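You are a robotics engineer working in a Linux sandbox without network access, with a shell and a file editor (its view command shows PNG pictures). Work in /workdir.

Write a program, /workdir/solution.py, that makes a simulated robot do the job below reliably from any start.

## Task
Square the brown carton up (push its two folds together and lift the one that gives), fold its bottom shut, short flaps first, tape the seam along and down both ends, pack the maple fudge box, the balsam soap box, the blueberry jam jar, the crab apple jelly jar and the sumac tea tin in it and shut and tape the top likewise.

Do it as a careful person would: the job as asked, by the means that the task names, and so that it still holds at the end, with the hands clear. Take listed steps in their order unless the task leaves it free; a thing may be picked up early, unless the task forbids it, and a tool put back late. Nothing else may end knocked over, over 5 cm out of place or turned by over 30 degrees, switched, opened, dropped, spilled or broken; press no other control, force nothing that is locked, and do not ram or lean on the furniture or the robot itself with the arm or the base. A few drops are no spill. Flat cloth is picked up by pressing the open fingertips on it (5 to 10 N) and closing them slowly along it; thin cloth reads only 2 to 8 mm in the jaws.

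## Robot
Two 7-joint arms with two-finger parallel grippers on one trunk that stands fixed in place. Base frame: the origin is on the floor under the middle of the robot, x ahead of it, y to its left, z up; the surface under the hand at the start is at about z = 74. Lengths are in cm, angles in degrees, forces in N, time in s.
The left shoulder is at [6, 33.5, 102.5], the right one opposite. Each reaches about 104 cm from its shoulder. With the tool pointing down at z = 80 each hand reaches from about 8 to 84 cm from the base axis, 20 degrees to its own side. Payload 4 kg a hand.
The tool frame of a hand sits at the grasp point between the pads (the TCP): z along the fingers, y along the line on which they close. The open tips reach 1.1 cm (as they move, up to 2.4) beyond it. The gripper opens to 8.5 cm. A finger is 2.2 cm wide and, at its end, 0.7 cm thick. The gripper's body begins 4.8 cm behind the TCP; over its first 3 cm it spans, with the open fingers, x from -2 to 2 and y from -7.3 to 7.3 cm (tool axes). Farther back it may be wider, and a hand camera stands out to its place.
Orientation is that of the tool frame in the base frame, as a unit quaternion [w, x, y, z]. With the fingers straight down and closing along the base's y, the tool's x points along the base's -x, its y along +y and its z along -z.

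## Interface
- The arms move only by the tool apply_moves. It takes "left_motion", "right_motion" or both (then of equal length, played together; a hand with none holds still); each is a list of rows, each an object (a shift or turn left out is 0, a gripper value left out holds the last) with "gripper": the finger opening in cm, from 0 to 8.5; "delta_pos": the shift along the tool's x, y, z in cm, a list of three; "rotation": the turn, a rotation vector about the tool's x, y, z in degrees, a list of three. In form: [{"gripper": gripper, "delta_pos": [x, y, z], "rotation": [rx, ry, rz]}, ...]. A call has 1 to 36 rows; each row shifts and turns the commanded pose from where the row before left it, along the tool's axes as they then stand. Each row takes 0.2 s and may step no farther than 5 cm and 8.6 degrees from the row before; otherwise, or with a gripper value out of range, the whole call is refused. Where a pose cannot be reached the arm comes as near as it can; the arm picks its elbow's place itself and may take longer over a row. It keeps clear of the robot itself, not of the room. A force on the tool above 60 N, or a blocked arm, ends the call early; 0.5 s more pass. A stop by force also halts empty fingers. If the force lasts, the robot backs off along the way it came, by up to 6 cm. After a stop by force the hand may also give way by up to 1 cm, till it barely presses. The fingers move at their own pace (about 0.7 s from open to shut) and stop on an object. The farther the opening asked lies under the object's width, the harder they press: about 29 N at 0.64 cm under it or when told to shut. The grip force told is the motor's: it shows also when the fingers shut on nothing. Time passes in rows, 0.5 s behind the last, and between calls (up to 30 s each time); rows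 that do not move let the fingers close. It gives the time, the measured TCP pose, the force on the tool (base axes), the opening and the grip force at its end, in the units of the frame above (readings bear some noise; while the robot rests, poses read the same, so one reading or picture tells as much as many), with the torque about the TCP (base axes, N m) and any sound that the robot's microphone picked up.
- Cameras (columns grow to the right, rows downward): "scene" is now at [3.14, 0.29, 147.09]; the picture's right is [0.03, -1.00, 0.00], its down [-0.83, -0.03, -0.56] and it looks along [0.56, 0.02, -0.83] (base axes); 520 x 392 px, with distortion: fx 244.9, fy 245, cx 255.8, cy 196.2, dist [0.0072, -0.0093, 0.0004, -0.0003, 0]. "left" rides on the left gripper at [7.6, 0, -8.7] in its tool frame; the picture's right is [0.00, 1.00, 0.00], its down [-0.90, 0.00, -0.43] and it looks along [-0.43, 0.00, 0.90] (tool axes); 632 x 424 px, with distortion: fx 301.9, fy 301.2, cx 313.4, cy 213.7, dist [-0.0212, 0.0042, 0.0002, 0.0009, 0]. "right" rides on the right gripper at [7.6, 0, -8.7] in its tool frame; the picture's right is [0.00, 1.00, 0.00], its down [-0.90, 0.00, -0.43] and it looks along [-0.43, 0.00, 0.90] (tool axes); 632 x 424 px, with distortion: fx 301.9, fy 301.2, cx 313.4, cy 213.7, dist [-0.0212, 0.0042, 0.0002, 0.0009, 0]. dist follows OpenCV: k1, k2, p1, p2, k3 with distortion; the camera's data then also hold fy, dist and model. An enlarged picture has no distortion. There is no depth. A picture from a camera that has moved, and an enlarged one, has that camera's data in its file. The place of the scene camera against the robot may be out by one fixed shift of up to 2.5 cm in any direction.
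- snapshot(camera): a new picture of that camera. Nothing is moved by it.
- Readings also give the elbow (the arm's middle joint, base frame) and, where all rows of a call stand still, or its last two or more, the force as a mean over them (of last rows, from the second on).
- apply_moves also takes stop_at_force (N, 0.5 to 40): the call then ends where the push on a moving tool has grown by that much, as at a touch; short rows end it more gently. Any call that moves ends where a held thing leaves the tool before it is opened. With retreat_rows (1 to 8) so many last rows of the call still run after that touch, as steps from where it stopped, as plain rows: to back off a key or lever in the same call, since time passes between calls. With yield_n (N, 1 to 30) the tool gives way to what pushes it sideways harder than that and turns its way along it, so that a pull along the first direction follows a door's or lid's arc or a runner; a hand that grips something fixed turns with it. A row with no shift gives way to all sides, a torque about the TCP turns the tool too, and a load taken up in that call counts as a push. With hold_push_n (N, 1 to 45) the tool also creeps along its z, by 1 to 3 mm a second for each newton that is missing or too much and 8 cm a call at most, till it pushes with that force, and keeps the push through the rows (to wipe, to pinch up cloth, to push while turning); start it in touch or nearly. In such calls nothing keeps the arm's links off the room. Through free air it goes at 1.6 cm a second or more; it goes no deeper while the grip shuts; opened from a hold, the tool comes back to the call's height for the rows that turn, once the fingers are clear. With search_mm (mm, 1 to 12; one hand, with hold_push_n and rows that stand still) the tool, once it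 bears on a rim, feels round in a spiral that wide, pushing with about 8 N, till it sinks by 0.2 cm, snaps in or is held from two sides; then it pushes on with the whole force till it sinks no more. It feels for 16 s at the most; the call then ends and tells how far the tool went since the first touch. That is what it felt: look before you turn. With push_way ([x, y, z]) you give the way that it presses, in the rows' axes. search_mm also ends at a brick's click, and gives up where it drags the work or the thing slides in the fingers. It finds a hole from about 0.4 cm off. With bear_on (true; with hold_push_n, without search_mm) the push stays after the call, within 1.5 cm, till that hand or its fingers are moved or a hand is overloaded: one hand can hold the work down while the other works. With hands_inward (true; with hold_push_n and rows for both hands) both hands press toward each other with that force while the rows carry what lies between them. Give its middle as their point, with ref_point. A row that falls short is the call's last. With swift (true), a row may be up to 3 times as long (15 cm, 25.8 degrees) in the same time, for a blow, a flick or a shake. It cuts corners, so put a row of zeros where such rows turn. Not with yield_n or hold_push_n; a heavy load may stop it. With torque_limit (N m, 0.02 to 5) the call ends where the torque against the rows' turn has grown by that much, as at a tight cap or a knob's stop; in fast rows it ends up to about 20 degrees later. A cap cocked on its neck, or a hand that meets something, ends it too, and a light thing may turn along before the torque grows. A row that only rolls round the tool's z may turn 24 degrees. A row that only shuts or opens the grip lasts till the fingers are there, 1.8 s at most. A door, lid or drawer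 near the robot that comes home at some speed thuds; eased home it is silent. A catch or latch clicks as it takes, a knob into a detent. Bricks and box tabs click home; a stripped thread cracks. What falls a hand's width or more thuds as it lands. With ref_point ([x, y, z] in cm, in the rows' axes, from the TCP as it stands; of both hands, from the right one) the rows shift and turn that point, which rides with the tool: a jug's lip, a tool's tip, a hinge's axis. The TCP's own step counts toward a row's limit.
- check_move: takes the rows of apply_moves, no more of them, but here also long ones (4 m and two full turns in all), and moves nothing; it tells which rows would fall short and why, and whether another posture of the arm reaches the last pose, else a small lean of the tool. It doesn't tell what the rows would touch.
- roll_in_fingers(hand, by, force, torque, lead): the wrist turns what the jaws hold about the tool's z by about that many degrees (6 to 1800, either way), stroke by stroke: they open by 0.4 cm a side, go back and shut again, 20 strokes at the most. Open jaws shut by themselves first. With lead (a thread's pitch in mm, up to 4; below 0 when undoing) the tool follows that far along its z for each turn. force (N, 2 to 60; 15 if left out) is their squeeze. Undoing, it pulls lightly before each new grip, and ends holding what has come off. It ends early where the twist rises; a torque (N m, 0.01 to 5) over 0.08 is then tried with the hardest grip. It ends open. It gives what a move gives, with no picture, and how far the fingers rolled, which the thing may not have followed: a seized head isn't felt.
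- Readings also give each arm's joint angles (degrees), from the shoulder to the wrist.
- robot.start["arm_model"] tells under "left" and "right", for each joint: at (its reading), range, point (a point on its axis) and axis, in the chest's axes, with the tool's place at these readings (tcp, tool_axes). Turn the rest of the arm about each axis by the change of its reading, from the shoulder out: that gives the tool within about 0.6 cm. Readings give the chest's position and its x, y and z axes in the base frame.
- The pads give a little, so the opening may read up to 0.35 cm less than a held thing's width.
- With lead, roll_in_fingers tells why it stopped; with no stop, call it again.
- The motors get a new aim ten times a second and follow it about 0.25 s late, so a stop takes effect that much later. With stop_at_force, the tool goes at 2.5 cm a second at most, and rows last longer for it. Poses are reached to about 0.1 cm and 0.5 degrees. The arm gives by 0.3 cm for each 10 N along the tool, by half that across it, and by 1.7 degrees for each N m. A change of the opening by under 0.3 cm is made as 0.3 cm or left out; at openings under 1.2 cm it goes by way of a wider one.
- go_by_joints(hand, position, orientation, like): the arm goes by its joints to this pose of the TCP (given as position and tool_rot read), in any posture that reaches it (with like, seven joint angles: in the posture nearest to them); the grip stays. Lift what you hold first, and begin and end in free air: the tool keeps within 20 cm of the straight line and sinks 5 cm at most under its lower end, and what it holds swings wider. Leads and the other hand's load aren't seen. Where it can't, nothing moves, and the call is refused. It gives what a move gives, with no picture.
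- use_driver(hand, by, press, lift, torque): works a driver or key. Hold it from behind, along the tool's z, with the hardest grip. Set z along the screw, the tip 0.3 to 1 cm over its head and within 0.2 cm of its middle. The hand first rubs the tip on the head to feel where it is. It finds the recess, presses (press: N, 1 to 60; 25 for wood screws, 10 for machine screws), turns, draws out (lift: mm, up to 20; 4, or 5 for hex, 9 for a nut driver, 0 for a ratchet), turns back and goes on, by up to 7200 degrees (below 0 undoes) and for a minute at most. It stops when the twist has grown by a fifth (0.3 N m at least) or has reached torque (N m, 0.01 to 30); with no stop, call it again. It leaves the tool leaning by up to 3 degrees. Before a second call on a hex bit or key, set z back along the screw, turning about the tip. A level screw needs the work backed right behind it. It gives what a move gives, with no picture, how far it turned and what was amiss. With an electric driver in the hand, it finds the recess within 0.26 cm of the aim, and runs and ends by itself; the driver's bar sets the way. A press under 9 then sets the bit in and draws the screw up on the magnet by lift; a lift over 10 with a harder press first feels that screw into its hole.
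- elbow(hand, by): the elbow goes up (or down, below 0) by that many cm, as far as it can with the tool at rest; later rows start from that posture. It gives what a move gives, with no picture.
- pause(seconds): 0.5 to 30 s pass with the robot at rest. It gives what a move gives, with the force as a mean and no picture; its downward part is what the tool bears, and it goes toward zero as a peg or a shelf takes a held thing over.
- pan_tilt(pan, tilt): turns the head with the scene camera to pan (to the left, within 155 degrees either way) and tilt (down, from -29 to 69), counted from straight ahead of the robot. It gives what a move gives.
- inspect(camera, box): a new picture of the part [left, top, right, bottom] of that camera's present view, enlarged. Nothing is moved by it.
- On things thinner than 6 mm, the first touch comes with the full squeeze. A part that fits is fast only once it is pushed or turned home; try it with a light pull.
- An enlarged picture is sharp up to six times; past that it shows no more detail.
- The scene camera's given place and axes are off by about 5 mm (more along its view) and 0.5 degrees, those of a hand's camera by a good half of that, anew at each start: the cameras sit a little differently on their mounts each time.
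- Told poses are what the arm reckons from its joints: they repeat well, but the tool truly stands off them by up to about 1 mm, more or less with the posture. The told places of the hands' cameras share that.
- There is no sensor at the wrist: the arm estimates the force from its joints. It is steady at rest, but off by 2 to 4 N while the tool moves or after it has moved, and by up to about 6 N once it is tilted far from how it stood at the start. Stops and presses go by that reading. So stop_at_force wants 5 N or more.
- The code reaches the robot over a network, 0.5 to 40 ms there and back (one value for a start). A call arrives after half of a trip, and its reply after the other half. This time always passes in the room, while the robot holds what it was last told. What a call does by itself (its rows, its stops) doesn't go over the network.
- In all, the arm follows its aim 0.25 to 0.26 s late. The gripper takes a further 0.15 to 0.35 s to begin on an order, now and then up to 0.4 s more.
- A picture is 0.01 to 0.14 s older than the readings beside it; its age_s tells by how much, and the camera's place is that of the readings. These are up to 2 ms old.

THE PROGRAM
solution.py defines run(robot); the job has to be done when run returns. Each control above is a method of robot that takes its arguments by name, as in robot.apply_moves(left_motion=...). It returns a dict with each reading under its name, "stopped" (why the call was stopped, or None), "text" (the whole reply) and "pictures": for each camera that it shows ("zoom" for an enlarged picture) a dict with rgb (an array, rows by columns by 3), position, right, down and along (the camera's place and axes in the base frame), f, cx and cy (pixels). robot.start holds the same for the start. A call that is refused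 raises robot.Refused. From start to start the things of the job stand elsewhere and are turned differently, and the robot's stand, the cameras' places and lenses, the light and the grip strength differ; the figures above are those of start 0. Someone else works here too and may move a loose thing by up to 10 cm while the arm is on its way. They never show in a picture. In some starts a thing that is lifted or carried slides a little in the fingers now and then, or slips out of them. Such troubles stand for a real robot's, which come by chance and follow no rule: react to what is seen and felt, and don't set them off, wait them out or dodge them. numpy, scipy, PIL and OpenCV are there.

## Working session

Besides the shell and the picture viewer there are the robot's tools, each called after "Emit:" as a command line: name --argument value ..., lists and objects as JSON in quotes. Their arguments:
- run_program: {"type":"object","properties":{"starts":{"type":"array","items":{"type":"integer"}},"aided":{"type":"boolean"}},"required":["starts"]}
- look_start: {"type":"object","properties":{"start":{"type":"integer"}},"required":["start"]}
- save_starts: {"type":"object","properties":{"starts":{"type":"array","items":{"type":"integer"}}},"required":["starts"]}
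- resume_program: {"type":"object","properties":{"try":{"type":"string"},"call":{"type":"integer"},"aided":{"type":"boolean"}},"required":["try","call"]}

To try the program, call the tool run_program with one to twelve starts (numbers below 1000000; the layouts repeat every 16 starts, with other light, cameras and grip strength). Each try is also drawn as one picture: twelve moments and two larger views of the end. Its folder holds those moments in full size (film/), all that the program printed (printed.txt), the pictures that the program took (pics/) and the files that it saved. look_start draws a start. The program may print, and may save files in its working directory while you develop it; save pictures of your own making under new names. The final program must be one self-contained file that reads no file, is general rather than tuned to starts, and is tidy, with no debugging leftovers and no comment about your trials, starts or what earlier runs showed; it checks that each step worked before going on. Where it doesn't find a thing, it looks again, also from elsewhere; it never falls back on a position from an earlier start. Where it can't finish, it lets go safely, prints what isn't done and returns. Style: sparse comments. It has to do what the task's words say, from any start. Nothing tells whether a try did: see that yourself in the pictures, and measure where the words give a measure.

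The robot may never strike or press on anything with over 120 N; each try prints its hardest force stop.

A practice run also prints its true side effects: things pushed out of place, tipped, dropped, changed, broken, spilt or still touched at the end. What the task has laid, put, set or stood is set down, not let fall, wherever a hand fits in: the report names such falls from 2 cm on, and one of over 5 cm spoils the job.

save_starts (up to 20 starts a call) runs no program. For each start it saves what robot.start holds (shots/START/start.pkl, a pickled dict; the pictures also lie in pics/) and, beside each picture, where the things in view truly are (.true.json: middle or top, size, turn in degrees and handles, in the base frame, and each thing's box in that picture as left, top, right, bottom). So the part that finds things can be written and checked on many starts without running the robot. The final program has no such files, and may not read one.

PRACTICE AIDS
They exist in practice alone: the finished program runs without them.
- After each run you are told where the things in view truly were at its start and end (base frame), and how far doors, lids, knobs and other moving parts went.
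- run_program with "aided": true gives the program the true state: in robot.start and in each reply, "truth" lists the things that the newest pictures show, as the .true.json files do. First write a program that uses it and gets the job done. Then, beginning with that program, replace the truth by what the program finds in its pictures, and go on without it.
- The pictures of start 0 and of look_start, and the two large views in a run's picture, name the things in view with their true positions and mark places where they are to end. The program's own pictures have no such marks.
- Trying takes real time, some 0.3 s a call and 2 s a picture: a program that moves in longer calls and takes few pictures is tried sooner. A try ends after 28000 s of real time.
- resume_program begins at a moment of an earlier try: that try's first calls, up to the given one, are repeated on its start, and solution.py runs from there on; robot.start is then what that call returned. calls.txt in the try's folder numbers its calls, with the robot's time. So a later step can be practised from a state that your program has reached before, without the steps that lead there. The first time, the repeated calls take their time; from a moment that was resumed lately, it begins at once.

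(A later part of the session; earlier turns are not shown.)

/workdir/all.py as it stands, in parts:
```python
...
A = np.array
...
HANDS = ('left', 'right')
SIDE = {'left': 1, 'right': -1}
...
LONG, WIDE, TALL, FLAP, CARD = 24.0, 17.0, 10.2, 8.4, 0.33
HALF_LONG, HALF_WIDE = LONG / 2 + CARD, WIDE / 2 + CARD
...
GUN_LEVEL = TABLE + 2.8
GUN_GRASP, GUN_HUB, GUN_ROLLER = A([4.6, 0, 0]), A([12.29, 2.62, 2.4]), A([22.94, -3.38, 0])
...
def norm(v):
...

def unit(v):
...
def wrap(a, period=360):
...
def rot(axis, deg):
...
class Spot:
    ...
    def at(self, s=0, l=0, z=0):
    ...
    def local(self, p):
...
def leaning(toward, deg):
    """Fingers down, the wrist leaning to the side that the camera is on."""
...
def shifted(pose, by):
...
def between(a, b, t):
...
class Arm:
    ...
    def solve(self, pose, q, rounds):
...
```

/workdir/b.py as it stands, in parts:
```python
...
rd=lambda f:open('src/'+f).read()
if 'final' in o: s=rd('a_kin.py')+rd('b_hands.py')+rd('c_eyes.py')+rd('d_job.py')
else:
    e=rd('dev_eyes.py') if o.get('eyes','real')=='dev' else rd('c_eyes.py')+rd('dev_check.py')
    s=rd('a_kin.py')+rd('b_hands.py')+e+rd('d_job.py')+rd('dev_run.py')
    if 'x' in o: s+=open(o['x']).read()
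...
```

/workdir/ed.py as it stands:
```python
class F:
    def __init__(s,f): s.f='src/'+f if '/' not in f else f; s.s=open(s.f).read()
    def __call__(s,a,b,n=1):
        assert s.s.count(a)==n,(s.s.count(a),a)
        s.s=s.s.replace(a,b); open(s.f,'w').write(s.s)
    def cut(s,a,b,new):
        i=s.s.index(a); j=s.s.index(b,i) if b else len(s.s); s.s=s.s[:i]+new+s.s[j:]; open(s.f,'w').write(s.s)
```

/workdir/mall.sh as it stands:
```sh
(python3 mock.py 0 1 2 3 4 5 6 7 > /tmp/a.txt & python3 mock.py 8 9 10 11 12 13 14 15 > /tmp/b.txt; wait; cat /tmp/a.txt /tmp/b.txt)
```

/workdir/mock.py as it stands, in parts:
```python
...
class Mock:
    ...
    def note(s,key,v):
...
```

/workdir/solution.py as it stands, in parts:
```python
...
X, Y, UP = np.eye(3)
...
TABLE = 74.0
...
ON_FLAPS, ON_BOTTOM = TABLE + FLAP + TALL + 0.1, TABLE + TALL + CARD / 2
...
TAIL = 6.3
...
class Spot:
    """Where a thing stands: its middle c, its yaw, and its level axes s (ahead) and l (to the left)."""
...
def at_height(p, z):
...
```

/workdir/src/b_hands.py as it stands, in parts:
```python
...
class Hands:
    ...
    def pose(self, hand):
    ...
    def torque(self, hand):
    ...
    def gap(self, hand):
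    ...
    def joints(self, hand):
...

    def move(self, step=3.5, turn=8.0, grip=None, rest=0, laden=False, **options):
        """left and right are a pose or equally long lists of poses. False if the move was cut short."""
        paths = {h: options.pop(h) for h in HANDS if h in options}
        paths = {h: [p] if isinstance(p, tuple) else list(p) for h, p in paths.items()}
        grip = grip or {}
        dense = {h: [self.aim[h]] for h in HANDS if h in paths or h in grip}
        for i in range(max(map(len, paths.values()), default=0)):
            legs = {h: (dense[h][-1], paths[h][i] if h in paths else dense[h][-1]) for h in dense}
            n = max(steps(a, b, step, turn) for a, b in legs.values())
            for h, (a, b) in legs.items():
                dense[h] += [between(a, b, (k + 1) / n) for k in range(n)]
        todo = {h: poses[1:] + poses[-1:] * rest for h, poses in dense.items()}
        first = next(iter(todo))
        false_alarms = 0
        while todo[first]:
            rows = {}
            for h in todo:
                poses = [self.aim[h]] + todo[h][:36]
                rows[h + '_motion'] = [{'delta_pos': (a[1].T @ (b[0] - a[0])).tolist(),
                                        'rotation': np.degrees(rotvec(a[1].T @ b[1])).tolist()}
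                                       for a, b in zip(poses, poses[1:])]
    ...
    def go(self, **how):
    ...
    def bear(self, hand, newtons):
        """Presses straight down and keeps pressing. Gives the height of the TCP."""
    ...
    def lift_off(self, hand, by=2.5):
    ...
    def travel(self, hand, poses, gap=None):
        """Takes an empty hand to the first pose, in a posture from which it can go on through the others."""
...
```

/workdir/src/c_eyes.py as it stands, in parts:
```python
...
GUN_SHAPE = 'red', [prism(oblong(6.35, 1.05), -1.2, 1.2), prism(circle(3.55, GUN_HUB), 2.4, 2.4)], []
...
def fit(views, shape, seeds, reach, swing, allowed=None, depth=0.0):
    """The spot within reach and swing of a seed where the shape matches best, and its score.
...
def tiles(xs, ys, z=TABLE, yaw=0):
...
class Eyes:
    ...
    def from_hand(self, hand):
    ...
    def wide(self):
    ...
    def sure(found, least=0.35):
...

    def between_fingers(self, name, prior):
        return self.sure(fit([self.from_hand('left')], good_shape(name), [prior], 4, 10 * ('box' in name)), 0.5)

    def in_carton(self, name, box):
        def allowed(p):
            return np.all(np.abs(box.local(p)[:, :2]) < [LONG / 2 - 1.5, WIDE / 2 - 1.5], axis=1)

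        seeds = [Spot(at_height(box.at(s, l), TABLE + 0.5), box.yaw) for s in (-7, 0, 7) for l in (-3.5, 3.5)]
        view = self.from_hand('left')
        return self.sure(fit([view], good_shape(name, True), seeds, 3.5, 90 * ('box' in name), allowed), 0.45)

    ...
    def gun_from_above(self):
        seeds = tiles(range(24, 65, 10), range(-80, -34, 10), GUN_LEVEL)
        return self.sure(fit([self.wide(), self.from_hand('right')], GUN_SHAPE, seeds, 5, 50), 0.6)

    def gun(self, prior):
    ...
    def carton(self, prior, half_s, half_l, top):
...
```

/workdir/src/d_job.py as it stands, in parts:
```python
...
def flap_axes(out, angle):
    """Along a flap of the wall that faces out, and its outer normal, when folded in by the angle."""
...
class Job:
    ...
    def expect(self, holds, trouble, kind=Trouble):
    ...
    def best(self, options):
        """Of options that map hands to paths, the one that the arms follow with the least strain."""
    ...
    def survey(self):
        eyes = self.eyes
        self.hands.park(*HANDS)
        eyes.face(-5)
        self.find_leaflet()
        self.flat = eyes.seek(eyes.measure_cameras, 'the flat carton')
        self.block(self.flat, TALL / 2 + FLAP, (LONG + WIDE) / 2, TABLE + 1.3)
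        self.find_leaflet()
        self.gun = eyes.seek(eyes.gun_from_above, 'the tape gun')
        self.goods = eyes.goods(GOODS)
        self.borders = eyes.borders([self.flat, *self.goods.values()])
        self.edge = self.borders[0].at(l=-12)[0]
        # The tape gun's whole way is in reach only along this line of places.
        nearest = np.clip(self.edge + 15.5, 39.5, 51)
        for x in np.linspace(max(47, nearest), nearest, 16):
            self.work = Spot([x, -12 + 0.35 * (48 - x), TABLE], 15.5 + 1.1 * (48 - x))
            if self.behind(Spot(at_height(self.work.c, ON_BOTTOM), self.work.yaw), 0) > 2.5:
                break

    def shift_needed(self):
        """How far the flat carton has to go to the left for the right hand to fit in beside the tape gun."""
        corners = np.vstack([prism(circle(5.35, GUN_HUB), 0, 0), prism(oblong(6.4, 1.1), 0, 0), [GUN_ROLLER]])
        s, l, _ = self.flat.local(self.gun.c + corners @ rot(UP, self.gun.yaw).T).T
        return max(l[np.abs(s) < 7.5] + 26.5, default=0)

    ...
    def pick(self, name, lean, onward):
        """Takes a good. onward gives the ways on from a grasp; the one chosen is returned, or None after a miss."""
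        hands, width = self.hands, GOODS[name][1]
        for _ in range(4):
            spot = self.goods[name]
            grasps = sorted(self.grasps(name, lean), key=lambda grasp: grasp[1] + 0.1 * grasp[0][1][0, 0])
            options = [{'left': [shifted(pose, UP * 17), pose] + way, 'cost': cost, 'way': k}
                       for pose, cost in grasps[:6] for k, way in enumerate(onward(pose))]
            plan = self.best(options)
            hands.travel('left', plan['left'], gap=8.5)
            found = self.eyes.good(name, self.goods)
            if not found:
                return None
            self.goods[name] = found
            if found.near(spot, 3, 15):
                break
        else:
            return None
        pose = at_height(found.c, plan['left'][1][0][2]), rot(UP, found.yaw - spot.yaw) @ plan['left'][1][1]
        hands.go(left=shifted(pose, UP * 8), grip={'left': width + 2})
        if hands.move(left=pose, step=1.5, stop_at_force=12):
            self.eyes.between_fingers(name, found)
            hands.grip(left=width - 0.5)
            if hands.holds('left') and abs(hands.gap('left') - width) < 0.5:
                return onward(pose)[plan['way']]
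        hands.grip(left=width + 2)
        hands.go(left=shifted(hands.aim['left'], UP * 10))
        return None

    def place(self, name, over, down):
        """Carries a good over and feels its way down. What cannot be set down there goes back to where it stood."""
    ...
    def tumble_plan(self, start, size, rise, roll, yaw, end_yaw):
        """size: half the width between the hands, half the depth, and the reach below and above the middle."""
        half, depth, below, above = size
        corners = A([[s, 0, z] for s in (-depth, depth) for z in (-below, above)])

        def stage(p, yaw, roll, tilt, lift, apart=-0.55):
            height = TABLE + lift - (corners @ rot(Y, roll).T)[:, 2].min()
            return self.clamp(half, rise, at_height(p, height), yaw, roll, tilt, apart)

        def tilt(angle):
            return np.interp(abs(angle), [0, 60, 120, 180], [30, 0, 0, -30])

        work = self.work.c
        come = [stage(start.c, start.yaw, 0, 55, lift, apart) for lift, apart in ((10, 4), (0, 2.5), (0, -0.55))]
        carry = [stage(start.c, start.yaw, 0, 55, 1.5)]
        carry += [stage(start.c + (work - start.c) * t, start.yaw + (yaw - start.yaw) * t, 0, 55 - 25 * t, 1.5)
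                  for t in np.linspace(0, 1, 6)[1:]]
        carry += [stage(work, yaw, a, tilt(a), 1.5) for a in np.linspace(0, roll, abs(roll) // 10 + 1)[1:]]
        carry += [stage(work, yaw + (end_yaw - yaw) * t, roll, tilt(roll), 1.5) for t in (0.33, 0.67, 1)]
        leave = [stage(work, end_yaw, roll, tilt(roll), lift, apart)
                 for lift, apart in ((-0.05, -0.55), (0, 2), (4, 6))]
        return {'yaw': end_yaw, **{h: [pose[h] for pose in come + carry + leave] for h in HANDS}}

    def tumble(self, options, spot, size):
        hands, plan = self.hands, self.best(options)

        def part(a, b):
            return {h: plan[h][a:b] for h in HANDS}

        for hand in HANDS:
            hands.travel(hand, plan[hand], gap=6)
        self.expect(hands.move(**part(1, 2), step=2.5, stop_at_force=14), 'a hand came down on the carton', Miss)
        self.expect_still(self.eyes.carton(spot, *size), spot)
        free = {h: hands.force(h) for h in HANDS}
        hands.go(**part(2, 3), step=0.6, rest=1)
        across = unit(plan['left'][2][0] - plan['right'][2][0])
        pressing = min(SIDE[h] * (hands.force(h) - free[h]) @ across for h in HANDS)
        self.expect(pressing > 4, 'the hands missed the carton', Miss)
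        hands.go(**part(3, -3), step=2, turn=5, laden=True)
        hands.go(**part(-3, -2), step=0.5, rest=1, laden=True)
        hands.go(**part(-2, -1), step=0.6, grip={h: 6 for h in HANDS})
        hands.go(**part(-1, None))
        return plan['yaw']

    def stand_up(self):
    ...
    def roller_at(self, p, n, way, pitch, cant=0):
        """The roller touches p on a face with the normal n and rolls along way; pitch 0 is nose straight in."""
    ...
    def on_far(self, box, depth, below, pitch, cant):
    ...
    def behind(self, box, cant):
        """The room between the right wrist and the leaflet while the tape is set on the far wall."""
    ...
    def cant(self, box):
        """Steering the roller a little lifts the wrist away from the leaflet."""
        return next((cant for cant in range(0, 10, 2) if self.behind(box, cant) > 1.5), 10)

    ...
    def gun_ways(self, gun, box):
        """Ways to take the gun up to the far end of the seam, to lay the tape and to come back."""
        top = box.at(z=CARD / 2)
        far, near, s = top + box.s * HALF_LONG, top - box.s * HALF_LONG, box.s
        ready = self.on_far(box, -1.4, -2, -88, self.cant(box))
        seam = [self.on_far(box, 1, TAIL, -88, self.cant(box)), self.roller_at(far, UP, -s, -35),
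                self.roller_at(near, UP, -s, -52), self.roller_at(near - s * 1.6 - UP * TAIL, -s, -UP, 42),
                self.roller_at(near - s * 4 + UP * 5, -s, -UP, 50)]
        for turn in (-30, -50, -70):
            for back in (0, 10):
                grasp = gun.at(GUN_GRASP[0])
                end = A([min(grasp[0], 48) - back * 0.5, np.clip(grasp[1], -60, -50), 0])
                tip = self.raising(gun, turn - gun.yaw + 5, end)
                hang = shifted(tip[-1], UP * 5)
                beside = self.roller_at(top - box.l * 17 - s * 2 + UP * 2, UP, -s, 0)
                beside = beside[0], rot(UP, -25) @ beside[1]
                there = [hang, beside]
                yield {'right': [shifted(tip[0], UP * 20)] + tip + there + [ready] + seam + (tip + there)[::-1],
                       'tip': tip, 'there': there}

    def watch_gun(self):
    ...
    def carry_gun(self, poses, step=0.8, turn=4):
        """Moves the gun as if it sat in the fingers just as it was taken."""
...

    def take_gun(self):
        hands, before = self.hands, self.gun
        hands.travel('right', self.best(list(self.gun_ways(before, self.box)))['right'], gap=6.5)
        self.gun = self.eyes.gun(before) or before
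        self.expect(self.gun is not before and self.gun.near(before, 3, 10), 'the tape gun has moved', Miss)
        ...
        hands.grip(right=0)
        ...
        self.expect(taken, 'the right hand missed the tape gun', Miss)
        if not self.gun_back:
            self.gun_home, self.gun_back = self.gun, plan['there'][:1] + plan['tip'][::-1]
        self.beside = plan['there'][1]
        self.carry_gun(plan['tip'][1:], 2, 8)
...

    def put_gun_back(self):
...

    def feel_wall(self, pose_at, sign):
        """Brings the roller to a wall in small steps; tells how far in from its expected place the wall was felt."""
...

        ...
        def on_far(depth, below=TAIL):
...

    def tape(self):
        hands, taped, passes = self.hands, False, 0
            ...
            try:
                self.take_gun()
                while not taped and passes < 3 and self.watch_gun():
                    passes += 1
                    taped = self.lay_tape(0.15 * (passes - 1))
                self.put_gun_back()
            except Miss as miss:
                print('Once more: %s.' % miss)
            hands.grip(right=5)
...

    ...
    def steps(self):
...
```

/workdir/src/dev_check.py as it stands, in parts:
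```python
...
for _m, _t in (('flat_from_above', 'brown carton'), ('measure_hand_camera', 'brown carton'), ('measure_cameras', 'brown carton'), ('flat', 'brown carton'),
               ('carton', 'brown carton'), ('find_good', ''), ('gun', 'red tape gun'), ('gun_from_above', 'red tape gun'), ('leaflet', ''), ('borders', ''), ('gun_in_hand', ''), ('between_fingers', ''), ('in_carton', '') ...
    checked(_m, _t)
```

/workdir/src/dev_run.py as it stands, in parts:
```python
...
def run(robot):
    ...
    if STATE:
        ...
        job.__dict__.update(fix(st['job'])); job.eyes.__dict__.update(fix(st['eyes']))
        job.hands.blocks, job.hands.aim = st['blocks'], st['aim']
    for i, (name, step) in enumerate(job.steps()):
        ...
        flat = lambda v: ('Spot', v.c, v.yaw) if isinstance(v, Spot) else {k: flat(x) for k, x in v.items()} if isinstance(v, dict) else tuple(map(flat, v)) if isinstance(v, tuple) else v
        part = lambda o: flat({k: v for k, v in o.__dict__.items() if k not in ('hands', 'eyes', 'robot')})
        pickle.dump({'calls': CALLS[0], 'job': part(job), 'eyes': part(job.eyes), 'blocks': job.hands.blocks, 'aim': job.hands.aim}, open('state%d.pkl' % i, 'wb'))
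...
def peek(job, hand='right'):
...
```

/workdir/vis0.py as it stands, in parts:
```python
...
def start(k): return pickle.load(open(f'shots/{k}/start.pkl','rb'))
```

```bash
cd /workdir
python3 - <<'E'
from ed import F
d=F('d_job.py')
d.cut("        nearest = np.clip(self.edge + 15.5, 39.5, 51)","    def shift_needed",'''        nearest = np.clip(self.edge + 15.5, 40, 51)
        for x in np.linspace(max(47, nearest), nearest, 15):
            self.work = Spot([x, -10 + 0.95 * (49 - x), TABLE], 19.5 + 1.5 * (49 - x))
            if self.behind(Spot(at_height(self.work.c, ON_BOTTOM), self.work.yaw), np.clip(2 * (47 - x), 0, 10)) > 2:
                break

''')
d("        return next((cant for cant in range(0, 10, 2) if self.behind(box, cant) > 1.5), 10)","        return next((cant for cant in range(0, 12, 2) if self.behind(box, cant) > 1.5), 12)")
d('''        seam = [self.on_far(box, 1, TAIL, -88, self.cant(box)), self.roller_at(far, UP, -s, -35),
                self.roller_at(near, UP, -s, -52), self.roller_at(near - s * 1.6 - UP * TAIL, -s, -UP, 42),
                self.roller_at(near - s * 4 + UP * 5, -s, -UP, 50)]''','''        seam = [self.on_far(box, 1, TAIL, -88, self.cant(box)), self.roller_at(far, UP, -s, -20),
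                self.roller_at(near, UP, -s, -40), self.roller_at(near - s * 1.6 - UP * TAIL, -s, -UP, 15),
                self.roller_at(near - s * 4 + UP * 5, -s, -UP, 45)]''')
E
grep -n "x_tape\|def lay\|runs(" runs/054_start64/solution.py | cut -c1-160 | tail -30; ./lg 054_start64 177 260 150 | head -5; grep "^X" runs/054_start64/log.txt | cut -c1-100 | head -40
```

```text
1551:    def lay_tape(self, firmer):
1557:        def runs(poses, step):
1575:        if not runs([on_far(wall + 1 + firmer), self.on_far(box, wall + 1 + firmer, 0, -72, 0)], 0.5):
1582:        along = runs([on_top(3, -35)], 0.8)
1590:        along &= runs([on_top(-5, -45), on_top(end, -52), on_top(end - 1, -52, 0.4)], 0.8)
1595:        down = runs([on_near(wall + 0.4 + firmer), on_near(wall + 0.4 + firmer, TAIL)], 0.5)
1768:def x_tape(self):
1773:    def runs(poses, step, tag=''):
1784:        runs([far(-1.3, 1), far(-1.3, 5.5), far(0, 5.5)], 2, 'free')
1785:        runs([far(d, 5.5)], 0.15, 'set %.2f' % d)
1786:        runs([far(d, 1)], 0.5, 'run')
1788:        runs([far(-1.3, 1), far(-1.3, -9), far(-1.3, 5.5), far(0, 5.5)], 3, 'free')
1789:        runs([far(2, 5.5)], 0.3, 'set 2')
1790:        runs([far(d, 5.5)], 0.3, 'less %.2f' % d)
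1791:        runs([far(d, 1)], 0.5, 'run')
1792:    runs([far(-1.3, 1), far(-1.3, -9), far(-1.3, 5.5), far(0, 5.5)], 3, 'free')
1793:    runs([far(2, 5.5)], 0.3, 'set 2')
1794:    runs([far(0, 5.5), far(0, 1)], 0.5, 'skip')
1795:    runs([far(2, 1)], 0.3, 'set 2 further up')
1801:Job.tape = x_tape
178 t377 take_gun:1516 r[53.3,-21.3,102.4] F[-3,-2,0] g6.5/0   
179 t380 take_gun:1516 r[58.5,-61.9,96.9] F[-1,0,1] g6.5/0   
EYE 180 gun ([54.0,-63.6,76.8],22) score 0.75
181 t382 take_gun:1521 r[58.3,-62.0,83.9] F[1,0,-1] g6.5/0   
182 t386 take_gun:1522 r[58.3,-62.0,76.9] F[1,-1,1] g6.5/0   
X free Tl -0.16 Fs -4.4 Fz -4.4 g2.20 
X set 1.25 Tl -0.81 Fs -0.1 Fz -5.0 g2.20 
X run Tl -0.73 Fs -0.5 Fz -5.3 g2.20 
X free Tl -0.18 Fs -4.0 Fz -5.5 g2.20 
X set 1.40 Tl -0.92 Fs 0.4 Fz -5.2 g2.20 
X run Tl -0.80 Fs -1.5 Fz -5.2 g2.20 rip, rip
X free Tl -0.12 Fs -4.4 Fz -3.6 g2.20 snap
X set 1.55 Tl -0.96 Fs 0.7 Fz -6.9 g2.24 
X run Tl -0.77 Fs -1.2 Fz -4.6 g2.24 rip
X free Tl -0.04 Fs -3.9 Fz -5.1 g2.20 snap
X set 1.70 Tl -1.00 Fs 0.5 Fz -5.7 g2.24 
X run Tl -0.86 Fs -1.2 Fz -4.8 g2.24 rip, rip
X free Tl -0.27 Fs -3.9 Fz -6.2 g2.20 snap
X set 2 Tl -1.00 Fs 0.7 Fz -3.6 g2.28 
X less 1.20 Tl -0.50 Fs -3.3 Fz -6.3 g2.24 
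X run Tl -0.61 Fs -0.8 Fz -6.1 g2.24 
X free Tl -0.11 Fs -4.8 Fz -5.4 g2.20 
X set 2 Tl -0.93 Fs 0.0 Fz -4.9 g2.28 
X less 0.80 Tl -0.52 Fs -2.7 Fz -4.9 g2.20 
X run Tl -0.44 Fs -2.3 Fz -5.2 g2.20 
X free Tl -0.04 Fs -4.6 Fz -4.5 g2.20 
X set 2 Tl -0.99 Fs 0.0 Fz -4.1 g2.28 
X less 0.50 Tl -0.33 Fs -3.4 Fz -5.3 g2.20 
X run Tl -0.37 Fs -2.7 Fz -6.9 g2.20 
X free Tl -0.23 Fs -4.3 Fz -5.6 g2.20 
X set 2 Tl -1.02 Fs 0.4 Fz -3.0 g2.28 
X skip Tl -0.16 Fs -4.0 Fz -6.2 g2.20 
X set 2 further up Tl -1.03 Fs 0.2 Fz -4.1 g2.28 rip
```

```bash
cd /workdir && python3 - <<'E'
from ed import F
d=F('d_job.py')
d.cut("    def feel_wall(self","    def tape(self):",'''    def feel_wall(self, pose_at, twist):
        """Brings the roller to a wall until the gun twists that much; tells how far in from its expected place."""
        hands, across = self.hands, self.box.l
        free = hands.torque('right') @ across
        for depth in np.arange(-1.0, 1.9, 0.3):
            self.carry_gun([pose_at(depth)], 3)
            grown = (hands.torque('right') @ across - free) / twist
            if grown > 1:
                return depth - min(0.35 * (grown - 1), 0.3)
        return 1.0

    def lay_tape(self, firmer):
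        """Up the far wall, along the seam and down the near wall. True if the tape was heard to run all the way."""
        hands, box = self.hands, self.box
        s, top, cant = box.s, box.at(z=CARD / 2), self.cant(box)
        far, near = top + s * HALF_LONG, top - s * HALF_LONG

        def runs(poses, step):
            hands.heard = ''
            self.carry_gun(poses, step)
            return 'rip' in hands.heard

        def on_far(depth, below=TAIL):
            return self.on_far(box, depth, below, -88, cant)

        def on_top(along, pitch, depth=0.65):
            return self.roller_at(top + s * along - UP * (depth + firmer), UP, -s, pitch)

        def on_near(depth, below=1.5, pitch=12):
            return self.roller_at(near + s * depth - UP * below, -s, -UP, pitch)

        self.carry_gun([on_far(-1.4, -2)], 3, 8)
        self.watch_gun()
        self.carry_gun([on_far(-1.3)], 2)
        wall = self.feel_wall(on_far, -0.35)
        # The fingers give under the roller's push, so the push has to deepen on the way.
        deep = wall + firmer
        if not runs([on_far(deep + 1.1), on_far(deep + 1.35, TAIL - 1), self.on_far(box, deep + 2, 0, -84, 0)], 0.7):
            self.carry_gun([on_far(-1.4, -2), self.beside], 3, 8)
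            return False
        corner = far - s * (wall - 0.1)
        self.carry_gun([self.roller_at(corner - n * np.interp(a, [0, 90], [1.7, 0.65]), n, way, -84 + a * 0.7)
                        for a in range(15, 91, 15) for way, n in [flap_axes(s, a)]])
        self.watch_gun()
        along = runs([on_top(3, -20)], 0.8)
        if abs(box.local(hands.pose('left')[0])[1]) < 5.5:
            aside = self.aside(box, hands.pose('left'))
            hands.lift_off('left', 4)
            hands.go(left=aside[1:], grip={'left': 5})
            hands.bear('left', 22)
        self.watch_gun()
        end = -HALF_LONG - wall + 0.1
        along &= runs([on_top(-5, -22), on_top(end, -28), on_top(end - 1, -30, 0.5)], 0.8)
        self.carry_gun([on_near(-wall - 1.6, -0.6, 50), on_near(-wall - 1.6, -0.6)], 0.8, 6)
        self.watch_gun()
        self.carry_gun([on_near(-wall - 1.5)])
        deep = self.feel_wall(lambda depth: on_near(depth - wall), 0.22) - wall + firmer
        down = runs([on_near(deep + 0.4), on_near(deep + 0.75, TAIL)], 0.5)
        # Drawing the gun away parts the tape.
        self.carry_gun([on_near(deep - 1.5, TAIL, 20), on_near(deep - 2.5, 1, 35), on_near(deep - 3, -5, 45)], 1.5, 6)
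        self.carry_gun([self.beside], 3, 8)
        return along and down

''')
d("self.roller_at(near, UP, -s, -40), self.roller_at(near - s * 1.6 - UP * TAIL, -s, -UP, 15),","self.roller_at(near, UP, -s, -30), self.roller_at(near - s * 1.6 - UP * TAIL, -s, -UP, 12),")
d("            self.eyes.between_fingers(name, found)\n","")
d("def stage(p, yaw, roll, tilt, lift, apart=-0.55):","def stage(p, yaw, roll, tilt, lift, apart=-0.7):")
d("((10, 4), (0, 2.5), (0, -0.55))","((10, 4), (0, 2.5), (0, -0.7))")
d("((-0.05, -0.55), (0, 2), (4, 6))","((-0.05, -0.7), (0, 2), (4, 6))")
d('''        hands.go(**part(3, -3), step=2, turn=5, laden=True)
        hands.go(**part(-3, -2), step=0.5, rest=1, laden=True)
        hands.go(**part(-2, -1), step=0.6, grip={h: 6 for h in HANDS})
        hands.go(**part(-1, None))
        return plan['yaw']
''','''        if hands.move(**part(3, -3), step=2, turn=5, laden=True):
            hands.move(**part(-3, -2), step=0.5, rest=1, laden=True)
        begun, ended = (steps(hands.aim['left'], plan['left'][k], 30, 35) == 1 for k in (2, -3))
        across = unit(hands.aim['left'][0] - hands.aim['right'][0])
        for apart, lift, step in ((2.7, 0, 0.6), (4, 4, 3.5)):
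            hands.go(**{h: shifted(hands.aim[h], across * SIDE[h] * apart + UP * lift) for h in HANDS}, step=step,
                     grip={h: 6 for h in HANDS})
        self.expect(ended, 'the carton slipped from the hands', Miss if begun else Trouble)
        return plan['yaw']
''')
d('''    def take_gun(self):
        hands, before = self.hands, self.gun
''','''    def slide_gun_home(self):
        """A tape gun that has slipped out is slid back to its place, and turned only once it is clear of the carton."""
        hands, home = self.hands, self.gun_home

        def ways(gun):
            turn, middle = wrap(home.yaw - gun.yaw), A([8.5, 0, 0])
            for by in (turn, turn - 360 * np.sign(turn)):
                for side in (1, -1):
                    slide = []
                    for t in np.linspace(0, 1, 13):
                        axes = rot(UP, gun.yaw + by * max(0, 1.5 * t - 0.5))
                        p = gun.at(*middle) + (home.at(*middle) - gun.at(*middle)) * min(1, 1.5 * t)
                        slide.append((p + axes @ (GUN_GRASP - middle), axes @ leaning(side * X, 0)))
                    yield {'right': [shifted(slide[0], UP * 20)] + slide, 'cost': abs(by) / 90 - side}

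        path = self.best(list(ways(self.gun)))['right']
        hands.travel('right', path, gap=6.5)
        gun = self.eyes.gun(self.gun) or self.gun
        path = min(ways(gun), key=lambda way: sum(steps(way['right'][k], path[k], 1, 5) for k in (0, 7)))['right']
        hands.go(right=shifted(path[1], UP * 7))
        self.expect(hands.move(right=path[1], step=1.5, stop_at_force=12), 'a hand came down on the gun', Miss)
        hands.grip(right=0)
        self.expect(1.7 < hands.gap('right') < 2.6, 'the right hand missed the tape gun', Miss)
        self.expect(hands.move(right=path[2:], step=1.5, turn=6, laden=True), 'the tape gun does not slide', Miss)
        hands.grip(right=6.5)
        hands.go(right=shifted(path[-1], UP * 12))
        self.gun, self.gun_back = home, None

    def take_gun(self):
        hands, before = self.hands, self.gun
''')
d('''        if not self.gun_back:
            self.gun_home, self.gun_back = self.gun, plan['there'][:1] + plan['tip'][::-1]
''','''        self.gun_home, self.gun_back = self.gun, plan['there'][:1] + plan['tip'][::-1]
''')
d('''            try:
                self.take_gun()
                while not taped and passes < 3 and self.watch_gun():
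                    passes += 1
                    taped = self.lay_tape(0.15 * (passes - 1))
                self.put_gun_back()
''','''            try:
                if self.gun_back:
                    self.slide_gun_home()
                if not taped and passes < 3:
                    self.take_gun()
                    while not taped and passes < 3 and self.watch_gun():
                        taped = self.lay_tape(0.15 * passes)
                        passes += 1
                    self.put_gun_back()
''')
e=F('c_eyes.py')
e.cut("    def between_fingers","    def in_carton","")
e('''        seeds = tiles(range(24, 65, 10), range(-80, -34, 10), GUN_LEVEL)
        return self.sure(fit([self.wide(), self.from_hand('right')], GUN_SHAPE, seeds, 5, 50), 0.6)
''','''        seeds = tiles(range(16, 81, 10), range(-84, -10, 10), GUN_LEVEL)
        return self.sure(fit([self.wide(), self.from_hand('right')], GUN_SHAPE, seeds, 5, 180), 0.6)
''')
b=F('b_hands.py')
b('''        todo = {h: poses[1:] + poses[-1:] * rest for h, poses in dense.items()}
''','''        todo = {h: poses[1:] + poses[-1:] * rest for h, poses in (self.paced(dense) if laden else dense).items()}
''')
b('''    def move(self, step''','''    def paced(self, paths):
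        """Splits the rows in which a joint would turn too fast to keep up."""
        q, out = {h: self.joints(h)[None] for h in paths}, {h: paths[h][:1] for h in paths}
        for i in range(1, max(map(len, paths.values()))):
            q, before = {h: self.arm[h].solve(paths[h][i], q[h], 6)[0] for h in paths}, q
            n = min(4, 1 + int(max(np.abs(q[h] - before[h]).max() for h in paths) / np.radians(9)))
            for h in paths:
                out[h] += [between(paths[h][i - 1], paths[h][i], (k + 1) / n) for k in range(n)]
        return out

    def move(self, step''')
r=F('dev_run.py')
r("if k not in ('hands', 'eyes', 'robot')})","if k not in ('hands', 'eyes', 'robot', 'picture')} | ({'picture': dict(o.picture, rgb=None)} if hasattr(o, 'picture') else {}))")
r("        job.hands.blocks, job.hands.aim =","        job.eyes.picture['rgb'] = np.zeros((392, 520, 3), np.uint8)\n        job.hands.blocks, job.hands.aim =")
c=F('dev_check.py')
c(" ('between_fingers', ''),","")
E
sh mall.sh 2>&1 | cut -c1-220
```

```text
0 ok work [48. -9.] 21 calls 276 rows 2007 swings 46 T~746 cpu 15 suma[41, 0]>[58, 16] blue[52, 8]>[58, 26] bals[66, 4]>[68, 22] flat+4.4
     taping the top {'low': 4.9}
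1 ok work [46.  -7.2] 24 calls 297 rows 1991 swings 61 T~814 cpu 16 mapl[46, -2]>[39, 21] suma[54, -11]>[65, 12] crab[32, -8]>[51, 22] blue[21, -5]>[30, 30]
     making room {'room': 0.9}
     taping the bottom {'post': 2.5}
     packing {'room': 1.1}
     taping the top {'post': 2.5, 'low': 4.9, 'leaf': 1.6}
2 ok work [48. -9.] 21 calls 247 rows 1877 swings 39 T~675 cpu 14 bals[62, 13]>[60, 19]
     taping the top {'low': 4.9}
3 ok work [47.  -8.1] 22 calls 265 rows 1903 swings 42 T~703 cpu 15 bals[60, 12]>[64, 15] crab[47, 18]>[47, 21]
     taping the bottom {'post': 2.9}
     packing {'room': 4.9}
     taping the top {'post': 2.9, 'low': 4.9}
4 ok work [47.  -8.1] 22 calls 287 rows 2017 swings 46 T~755 cpu 15 suma[44, 0]>[58, 17] bals[58, 2]>[69, 20] blue[35, 0]>[30, 11] mapl[46, 14]>[46, 23]
     taping the bottom {'post': 2.9}
     taping the top {'post': 2.9, 'low': 4.9}
5 ok work [48.5 -9.5] 20 calls 246 rows 1878 swings 40 T~679 cpu 14 bals[65, -1]>[69, 20]
     taping the top {'low': 4.9}
6 ok work [47.  -8.1] 22 calls 261 rows 1974 swings 33 T~680 cpu 15 blue[47, 15]>[38, 17] bals[58, 16]>[66, 17]
     taping the bottom {'post': 2.9}
     taping the top {'post': 2.9, 'low': 4.9}
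7 ok work [47.  -8.1] 22 calls 262 rows 1925 swings 40 T~698 cpu 15 mapl[49, 8]>[39, 15] suma[28, 8]>[39, 26]
     taping the bottom {'post': 2.9}
     packing {'room': 3.1}
     taping the top {'post': 2.9, 'low': 4.9}
8 ok work [46.5 -7.6] 23 calls 281 rows 1929 swings 53 T~761 cpu 15 suma[52, -2]>[63, 15] bals[61, 3]>[60, 26] mapl[51, 16]>[48, 24]
     taping the bottom {'post': 2.7}
     taping the top {'post': 2.7, 'low': 4.9, 'leaf': 1.6}
       left pose 51/52 [35.4  8.  90.8] z[ 0.32 -0.56 -0.77] x[-0.38  0.66 -0.64] alone:35 clear  [16.85897085]
9 FAIL shutting the top: the left hand finds no way to its work work [42.  -3.4] 30 calls 229 rows 1625 swings 23 T~552 cpu 18 bals[47, 13]>[54, 23] blue[26, 8]>[33, 32] suma[59, 11]>[63, 15] mapl[39, 22]>[45, 33] flat+5
     folding the first short flap {'room': 1.9}
     taping the bottom {'post': 1.5}
     turning the carton over {'low': 5.5, 'room': 2.4}
10 ok work [48. -9.] 21 calls 275 rows 2030 swings 37 T~715 cpu 15 suma[53, -4]>[58, 18] blue[40, -1]>[40, 26] bals[62, 8]>[68, 21] mapl[46, 16]>[40, 14]
     taping the top {'low': 4.9}
11 ok work [47.  -8.1] 22 calls 262 rows 1914 swings 43 T~707 cpu 14 crab[38, 16]>[34, 18] flat+1.7
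     folding the first short flap {'room': 4.6}
     taping the bottom {'post': 2.9}
     packing {'room': 3.1}
     taping the top {'post': 2.9, 'low': 4.9}
       left pose 51/52 [34.8  8.4 90.8] z[ 0.33 -0.55 -0.77] x[-0.39  0.66 -0.64] alone:12 clear  [16.84798285]
12 FAIL shutting the top: the left hand finds no way to its work work [41.5 -2.9] 31 calls 207 rows 1432 swings 30 T~527 cpu 17 crab[49, 12]>[56, 19] mapl[41, 22]>[68, 28]
     taping the bottom {'post': 1.4}
     turning the carton over {'room': 0.9}
13 ok work [47.  -8.1] 22 calls 275 rows 2001 swings 43 T~732 cpu 16 bals[47, 1]>[59, 18] suma[38, 4]>[43, 26] mapl[45, 15]>[55, 30]
     taping the bottom {'post': 2.9}
     taping the top {'post': 2.9, 'low': 4.9}
14 ok work [43.5 -4.8] 28 calls 249 rows 1757 swings 54 T~711 cpu 14
     folding the first short flap {'room': 3.5}
     taping the bottom {'post': 1.8}
     packing {'room': 2.2}
     taping the top {'post': 1.8, 'low': 4.9, 'room': 2.6, 'leaf': 1.5}
15 ok work [47.  -8.1] 22 calls 250 rows 1871 swings 42 T~688 cpu 14 flat+0.6
     taping the bottom {'post': 2.9}
     taping the top {'post': 2.9, 'low': 4.9}
```

```bash
cd /workdir && python3 - <<'E'
from ed import F
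d=F('d_job.py')
d('''        return [shifted(pose, UP * 4), shifted(pose, UP * 5 + box.l * 12 - box.s * 2),
                shifted(press, UP * 4 + box.l * 5), shifted(press, UP * 0.4)]''','''        return [shifted(pose, UP * 4), (pose[0] + UP * 5 + box.l * 9, between(pose, press, 0.5)[1]),
                shifted(press, UP * 4 + box.l * 3), shifted(press, UP * 0.4)]''')
d('''        work = self.work.c
''','''        work, middle = self.work.c, A([self.work.c[0], -11, TABLE])
''')
d("stage(start.c + (work - start.c) * t, start.yaw","stage(start.c + (middle - start.c) * t, start.yaw")
d("carry += [stage(work, yaw, a, tilt(a), 1.5) for","carry += [stage(middle, yaw, a, tilt(a), 1.5) for")
d('''        carry += [stage(work, yaw + (end_yaw - yaw) * t, roll, tilt(roll), 1.5) for t in (0.33, 0.67, 1)]''',
'''        carry += [stage(middle + (work - middle) * t, yaw + (end_yaw - yaw) * t, roll, tilt(roll), 1.5)
                  for t in (0.33, 0.67, 1)]''')
d("self.tumble_plan(self.box, size, -2, roll, min(5, self.work.yaw), yaw)","self.tumble_plan(self.box, size, -2, roll, 5, yaw)")
d("for yaw, cost in ((self.work.yaw, 0), (5, 2))]","for yaw, cost in ((self.work.yaw, 0), (self.work.yaw - 7, 0.5), (5, 2))]")
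E
sh mall.sh 2>&1 | grep -v "taping the" | cut -c1-200
```

```text
0 ok work [48. -9.] 21 calls 277 rows 1985 swings 48 T~750 cpu 15 suma[41, 0]>[58, 16] blue[52, 8]>[58, 26] bals[66, 4]>[68, 22] flat+4.4
1 ok work [46.  -7.2] 24 calls 285 rows 1996 swings 53 T~776 cpu 16 mapl[46, -2]>[39, 21] suma[54, -11]>[65, 12] crab[32, -8]>[51, 22] blue[21, -5]>[30, 30]
     making room {'room': 0.9}
     packing {'room': 1.1}
2 ok work [48. -9.] 21 calls 245 rows 1859 swings 38 T~667 cpu 14 bals[62, 13]>[60, 19]
3 ok work [47.  -8.1] 22 calls 262 rows 1845 swings 48 T~713 cpu 15 bals[60, 12]>[64, 15] crab[47, 18]>[47, 21]
     packing {'room': 4.9}
4 ok work [47.  -8.1] 22 calls 283 rows 1988 swings 49 T~758 cpu 15 suma[44, 0]>[58, 17] bals[58, 2]>[69, 20] blue[35, 0]>[30, 11] mapl[46, 14]>[46, 23]
5 ok work [48.5 -9.5] 20 calls 247 rows 1867 swings 41 T~681 cpu 14 bals[65, -1]>[69, 20]
6 ok work [47.  -8.1] 22 calls 259 rows 1891 swings 42 T~697 cpu 14 blue[47, 15]>[38, 17] bals[58, 16]>[66, 17]
7 ok work [47.  -8.1] 22 calls 261 rows 1879 swings 48 T~719 cpu 15 mapl[49, 8]>[39, 15] suma[28, 8]>[39, 26]
     packing {'room': 2.7}
8 ok work [46.5 -7.6] 23 calls 273 rows 1921 swings 50 T~743 cpu 15 suma[52, -2]>[63, 15] bals[61, 3]>[60, 26] mapl[51, 16]>[48, 24]
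9 ok work [42.  -3.4] 30 calls 287 rows 2023 swings 40 T~732 cpu 16 bals[47, 13]>[54, 23] blue[26, 8]>[33, 32] suma[59, 11]>[63, 15] mapl[39, 22]>[45, 33] flat+5.2
     folding the first short flap {'room': 1.9}
     turning the carton over {'room': 2.4}
10 ok work [48. -9.] 21 calls 273 rows 2022 swings 35 T~704 cpu 15 suma[53, -4]>[58, 18] blue[40, -1]>[40, 26] bals[62, 8]>[68, 21] mapl[46, 16]>[40, 14]
11 ok work [47.  -8.1] 22 calls 260 rows 1841 swings 51 T~723 cpu 14 crab[38, 16]>[34, 18] flat+1.7
     folding the first short flap {'room': 4.6}
     packing {'room': 3.1}
12 ok work [41.5 -2.9] 31 calls 259 rows 1880 swings 37 T~675 cpu 15 crab[49, 12]>[56, 19] mapl[41, 22]>[68, 28]
     turning the carton over {'room': 0.9}
13 ok work [47.  -8.1] 22 calls 269 rows 1980 swings 44 T~729 cpu 15 bals[47, 1]>[59, 18] suma[38, 4]>[43, 26] mapl[45, 15]>[55, 30]
14 ok work [43.5 -4.8] 28 calls 245 rows 1753 swings 50 T~692 cpu 14
     folding the first short flap {'room': 3.5}
     packing {'room': 2.2}
15 ok work [47.  -8.1] 22 calls 246 rows 1829 swings 46 T~692 cpu 14 flat+0.6
```

```bash
cd /workdir && python3 - <<'E'
from ed import F
m=F('./mock.py')
m("            s.note('-strain'","            rm=np.degrees(np.minimum(s.q[h]-s.arm[h].low,s.arm[h].high-s.q[h]))[0]\n            if rm.min()<=s.log[s.stage]['room']: s.worst[s.stage+'room']=(h,int(rm.argmin())+1,s.cmd[h][0].round().tolist(),s.cmd[h][1][:,2].round(1).tolist(),[f.name for f in traceback.extract_stack()][2:-3][-4:])\n            s.note('-strain'")
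m("        if bad: print('    ',st,bad,","        if bad: print('    ',st,bad,r.worst[st+'room'] if 'room' in bad else '',")
E
(OMP_NUM_THREADS=1 python3 mock.py 1 9 7 > /tmp/a.txt & OMP_NUM_THREADS=1 python3 mock.py 12 14 11 > /tmp/b.txt; wait; cat /tmp/a.txt /tmp/b.txt) | grep room | cut -c1-200
```

```text
     making room {'room': 0.9} ('left', 4, [30.0, 30.0, 77.0], [0.0, -0.2, -1.0], ['set_aside', 'set_aside', 'place', 'grip'])
     packing {'room': 1.1} ('left', 4, [30.0, 30.0, 77.0], [0.0, -0.2, -1.0], ['put_in', 'pick', 'grip'])
     folding the first short flap {'room': 1.9} ('left', 4, [34.0, -8.0, 80.0], [0.3, -0.8, -0.5], ['go'])
     turning the carton over {'room': 2.4} ('left', 4, [35.0, 8.0, 88.0], [0.3, -0.5, -0.8], ['retry', 'turn_over', 'tumble'])
     taping the top {'post': 1.5, 'low': 4.9, 'room': 2.1, 'leaf': 1.7} ('left', 4, [35.0, 5.0, 91.0], [0.4, -0.5, -0.8], ['lay_tape', 'go'])
     packing {'room': 2.7} ('left', 6, [41.0, 2.0, 100.0], [0.2, 0.0, -1.0], ['put_in', 'place'])
     turning the carton over {'room': 0.9} ('left', 4, [35.0, 9.0, 88.0], [0.3, -0.5, -0.8], ['retry', 'turn_over', 'tumble'])
     taping the top {'post': 1.4, 'low': 4.9, 'room': 0.8} ('left', 4, [35.0, 6.0, 91.0], [0.4, -0.5, -0.8], ['lay_tape', 'go'])
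     folding the first short flap {'room': 3.5} ('left', 4, [34.0, -9.0, 80.0], [0.3, -0.8, -0.5], ['go'])
     packing {'room': 2.2} ('left', 4, [28.0, 32.0, 77.0], [0.0, 0.4, -0.9], ['put_in', 'pick', 'grip'])
     folding the first short flap {'room': 4.6} ('left', 4, [36.0, -7.0, 80.0], [0.3, -0.8, -0.5], ['go'])
     packing {'room': 3.1} ('left', 4, [30.0, 29.0, 77.0], [-0.0, -0.2, -1.0], ['put_in', 'pick', 'grip'])
```

```bash
cd /workdir && python3 - <<'E'
from ed import F
d=F('d_job.py')
d("21 - np.abs(norm(p[:, :2] - [6, 33.5]) - 44)]","19 - np.abs(norm(p[:, :2] - [6, 33.5]) - 46)]")
d("UP, leaning(box.l, 40), 5)","UP, leaning(box.l, 26), 5)")
d("stage(start.c, start.yaw, 0, 55, lift, apart)","stage(start.c, start.yaw, 0, 60, lift, apart)")
d("stage(start.c, start.yaw, 0, 55, 1.5)","stage(start.c, start.yaw, 0, 60, 1.5)")
d("0, 55 - 25 * t, 1.5)","0, 60 - 30 * t, 1.5)")
open('x_peek.py','w').write('''

_tape = Job.tape
Job.tape = lambda self: (_tape(self), peek(self))
''')
E
sh mall.sh 2>&1 | grep  "room\|FAIL\|arms\|hands\|leaf" | cut -c1-170; ./b.py eyes=real x=x_peek.py
```

```text
     taping the top {'post': 2.5, 'low': 4.9, 'leaf': 1.6} 
     packing {'room': 4.9} ('left', 4, [24.0, 19.0, 77.0], [0.1, 0.2, -1.0], ['put_in', 'pick', 'grip'])
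     packing {'room': 2.7} ('left', 6, [41.0, 2.0, 100.0], [0.2, 0.0, -1.0], ['put_in', 'place'])
     taping the top {'post': 2.7, 'low': 4.9, 'leaf': 1.6} 
     folding the first short flap {'room': 1.9} ('left', 4, [34.0, -8.0, 80.0], [0.3, -0.8, -0.5], ['go'])
     taping the top {'post': 1.5, 'low': 4.9, 'leaf': 1.7} 
     folding the first short flap {'room': 4.6} ('left', 4, [36.0, -7.0, 80.0], [0.3, -0.8, -0.5], ['go'])
     packing {'room': 3.1} ('left', 4, [30.0, 29.0, 77.0], [-0.0, -0.2, -1.0], ['put_in', 'pick', 'grip'])
     folding the first short flap {'room': 3.5} ('left', 4, [34.0, -9.0, 80.0], [0.3, -0.8, -0.5], ['go'])
     packing {'room': 2.2} ('left', 4, [28.0, 32.0, 77.0], [0.0, 0.4, -0.9], ['put_in', 'pick', 'grip'])
     taping the top {'post': 1.8, 'low': 4.9, 'leaf': 1.5} 
```

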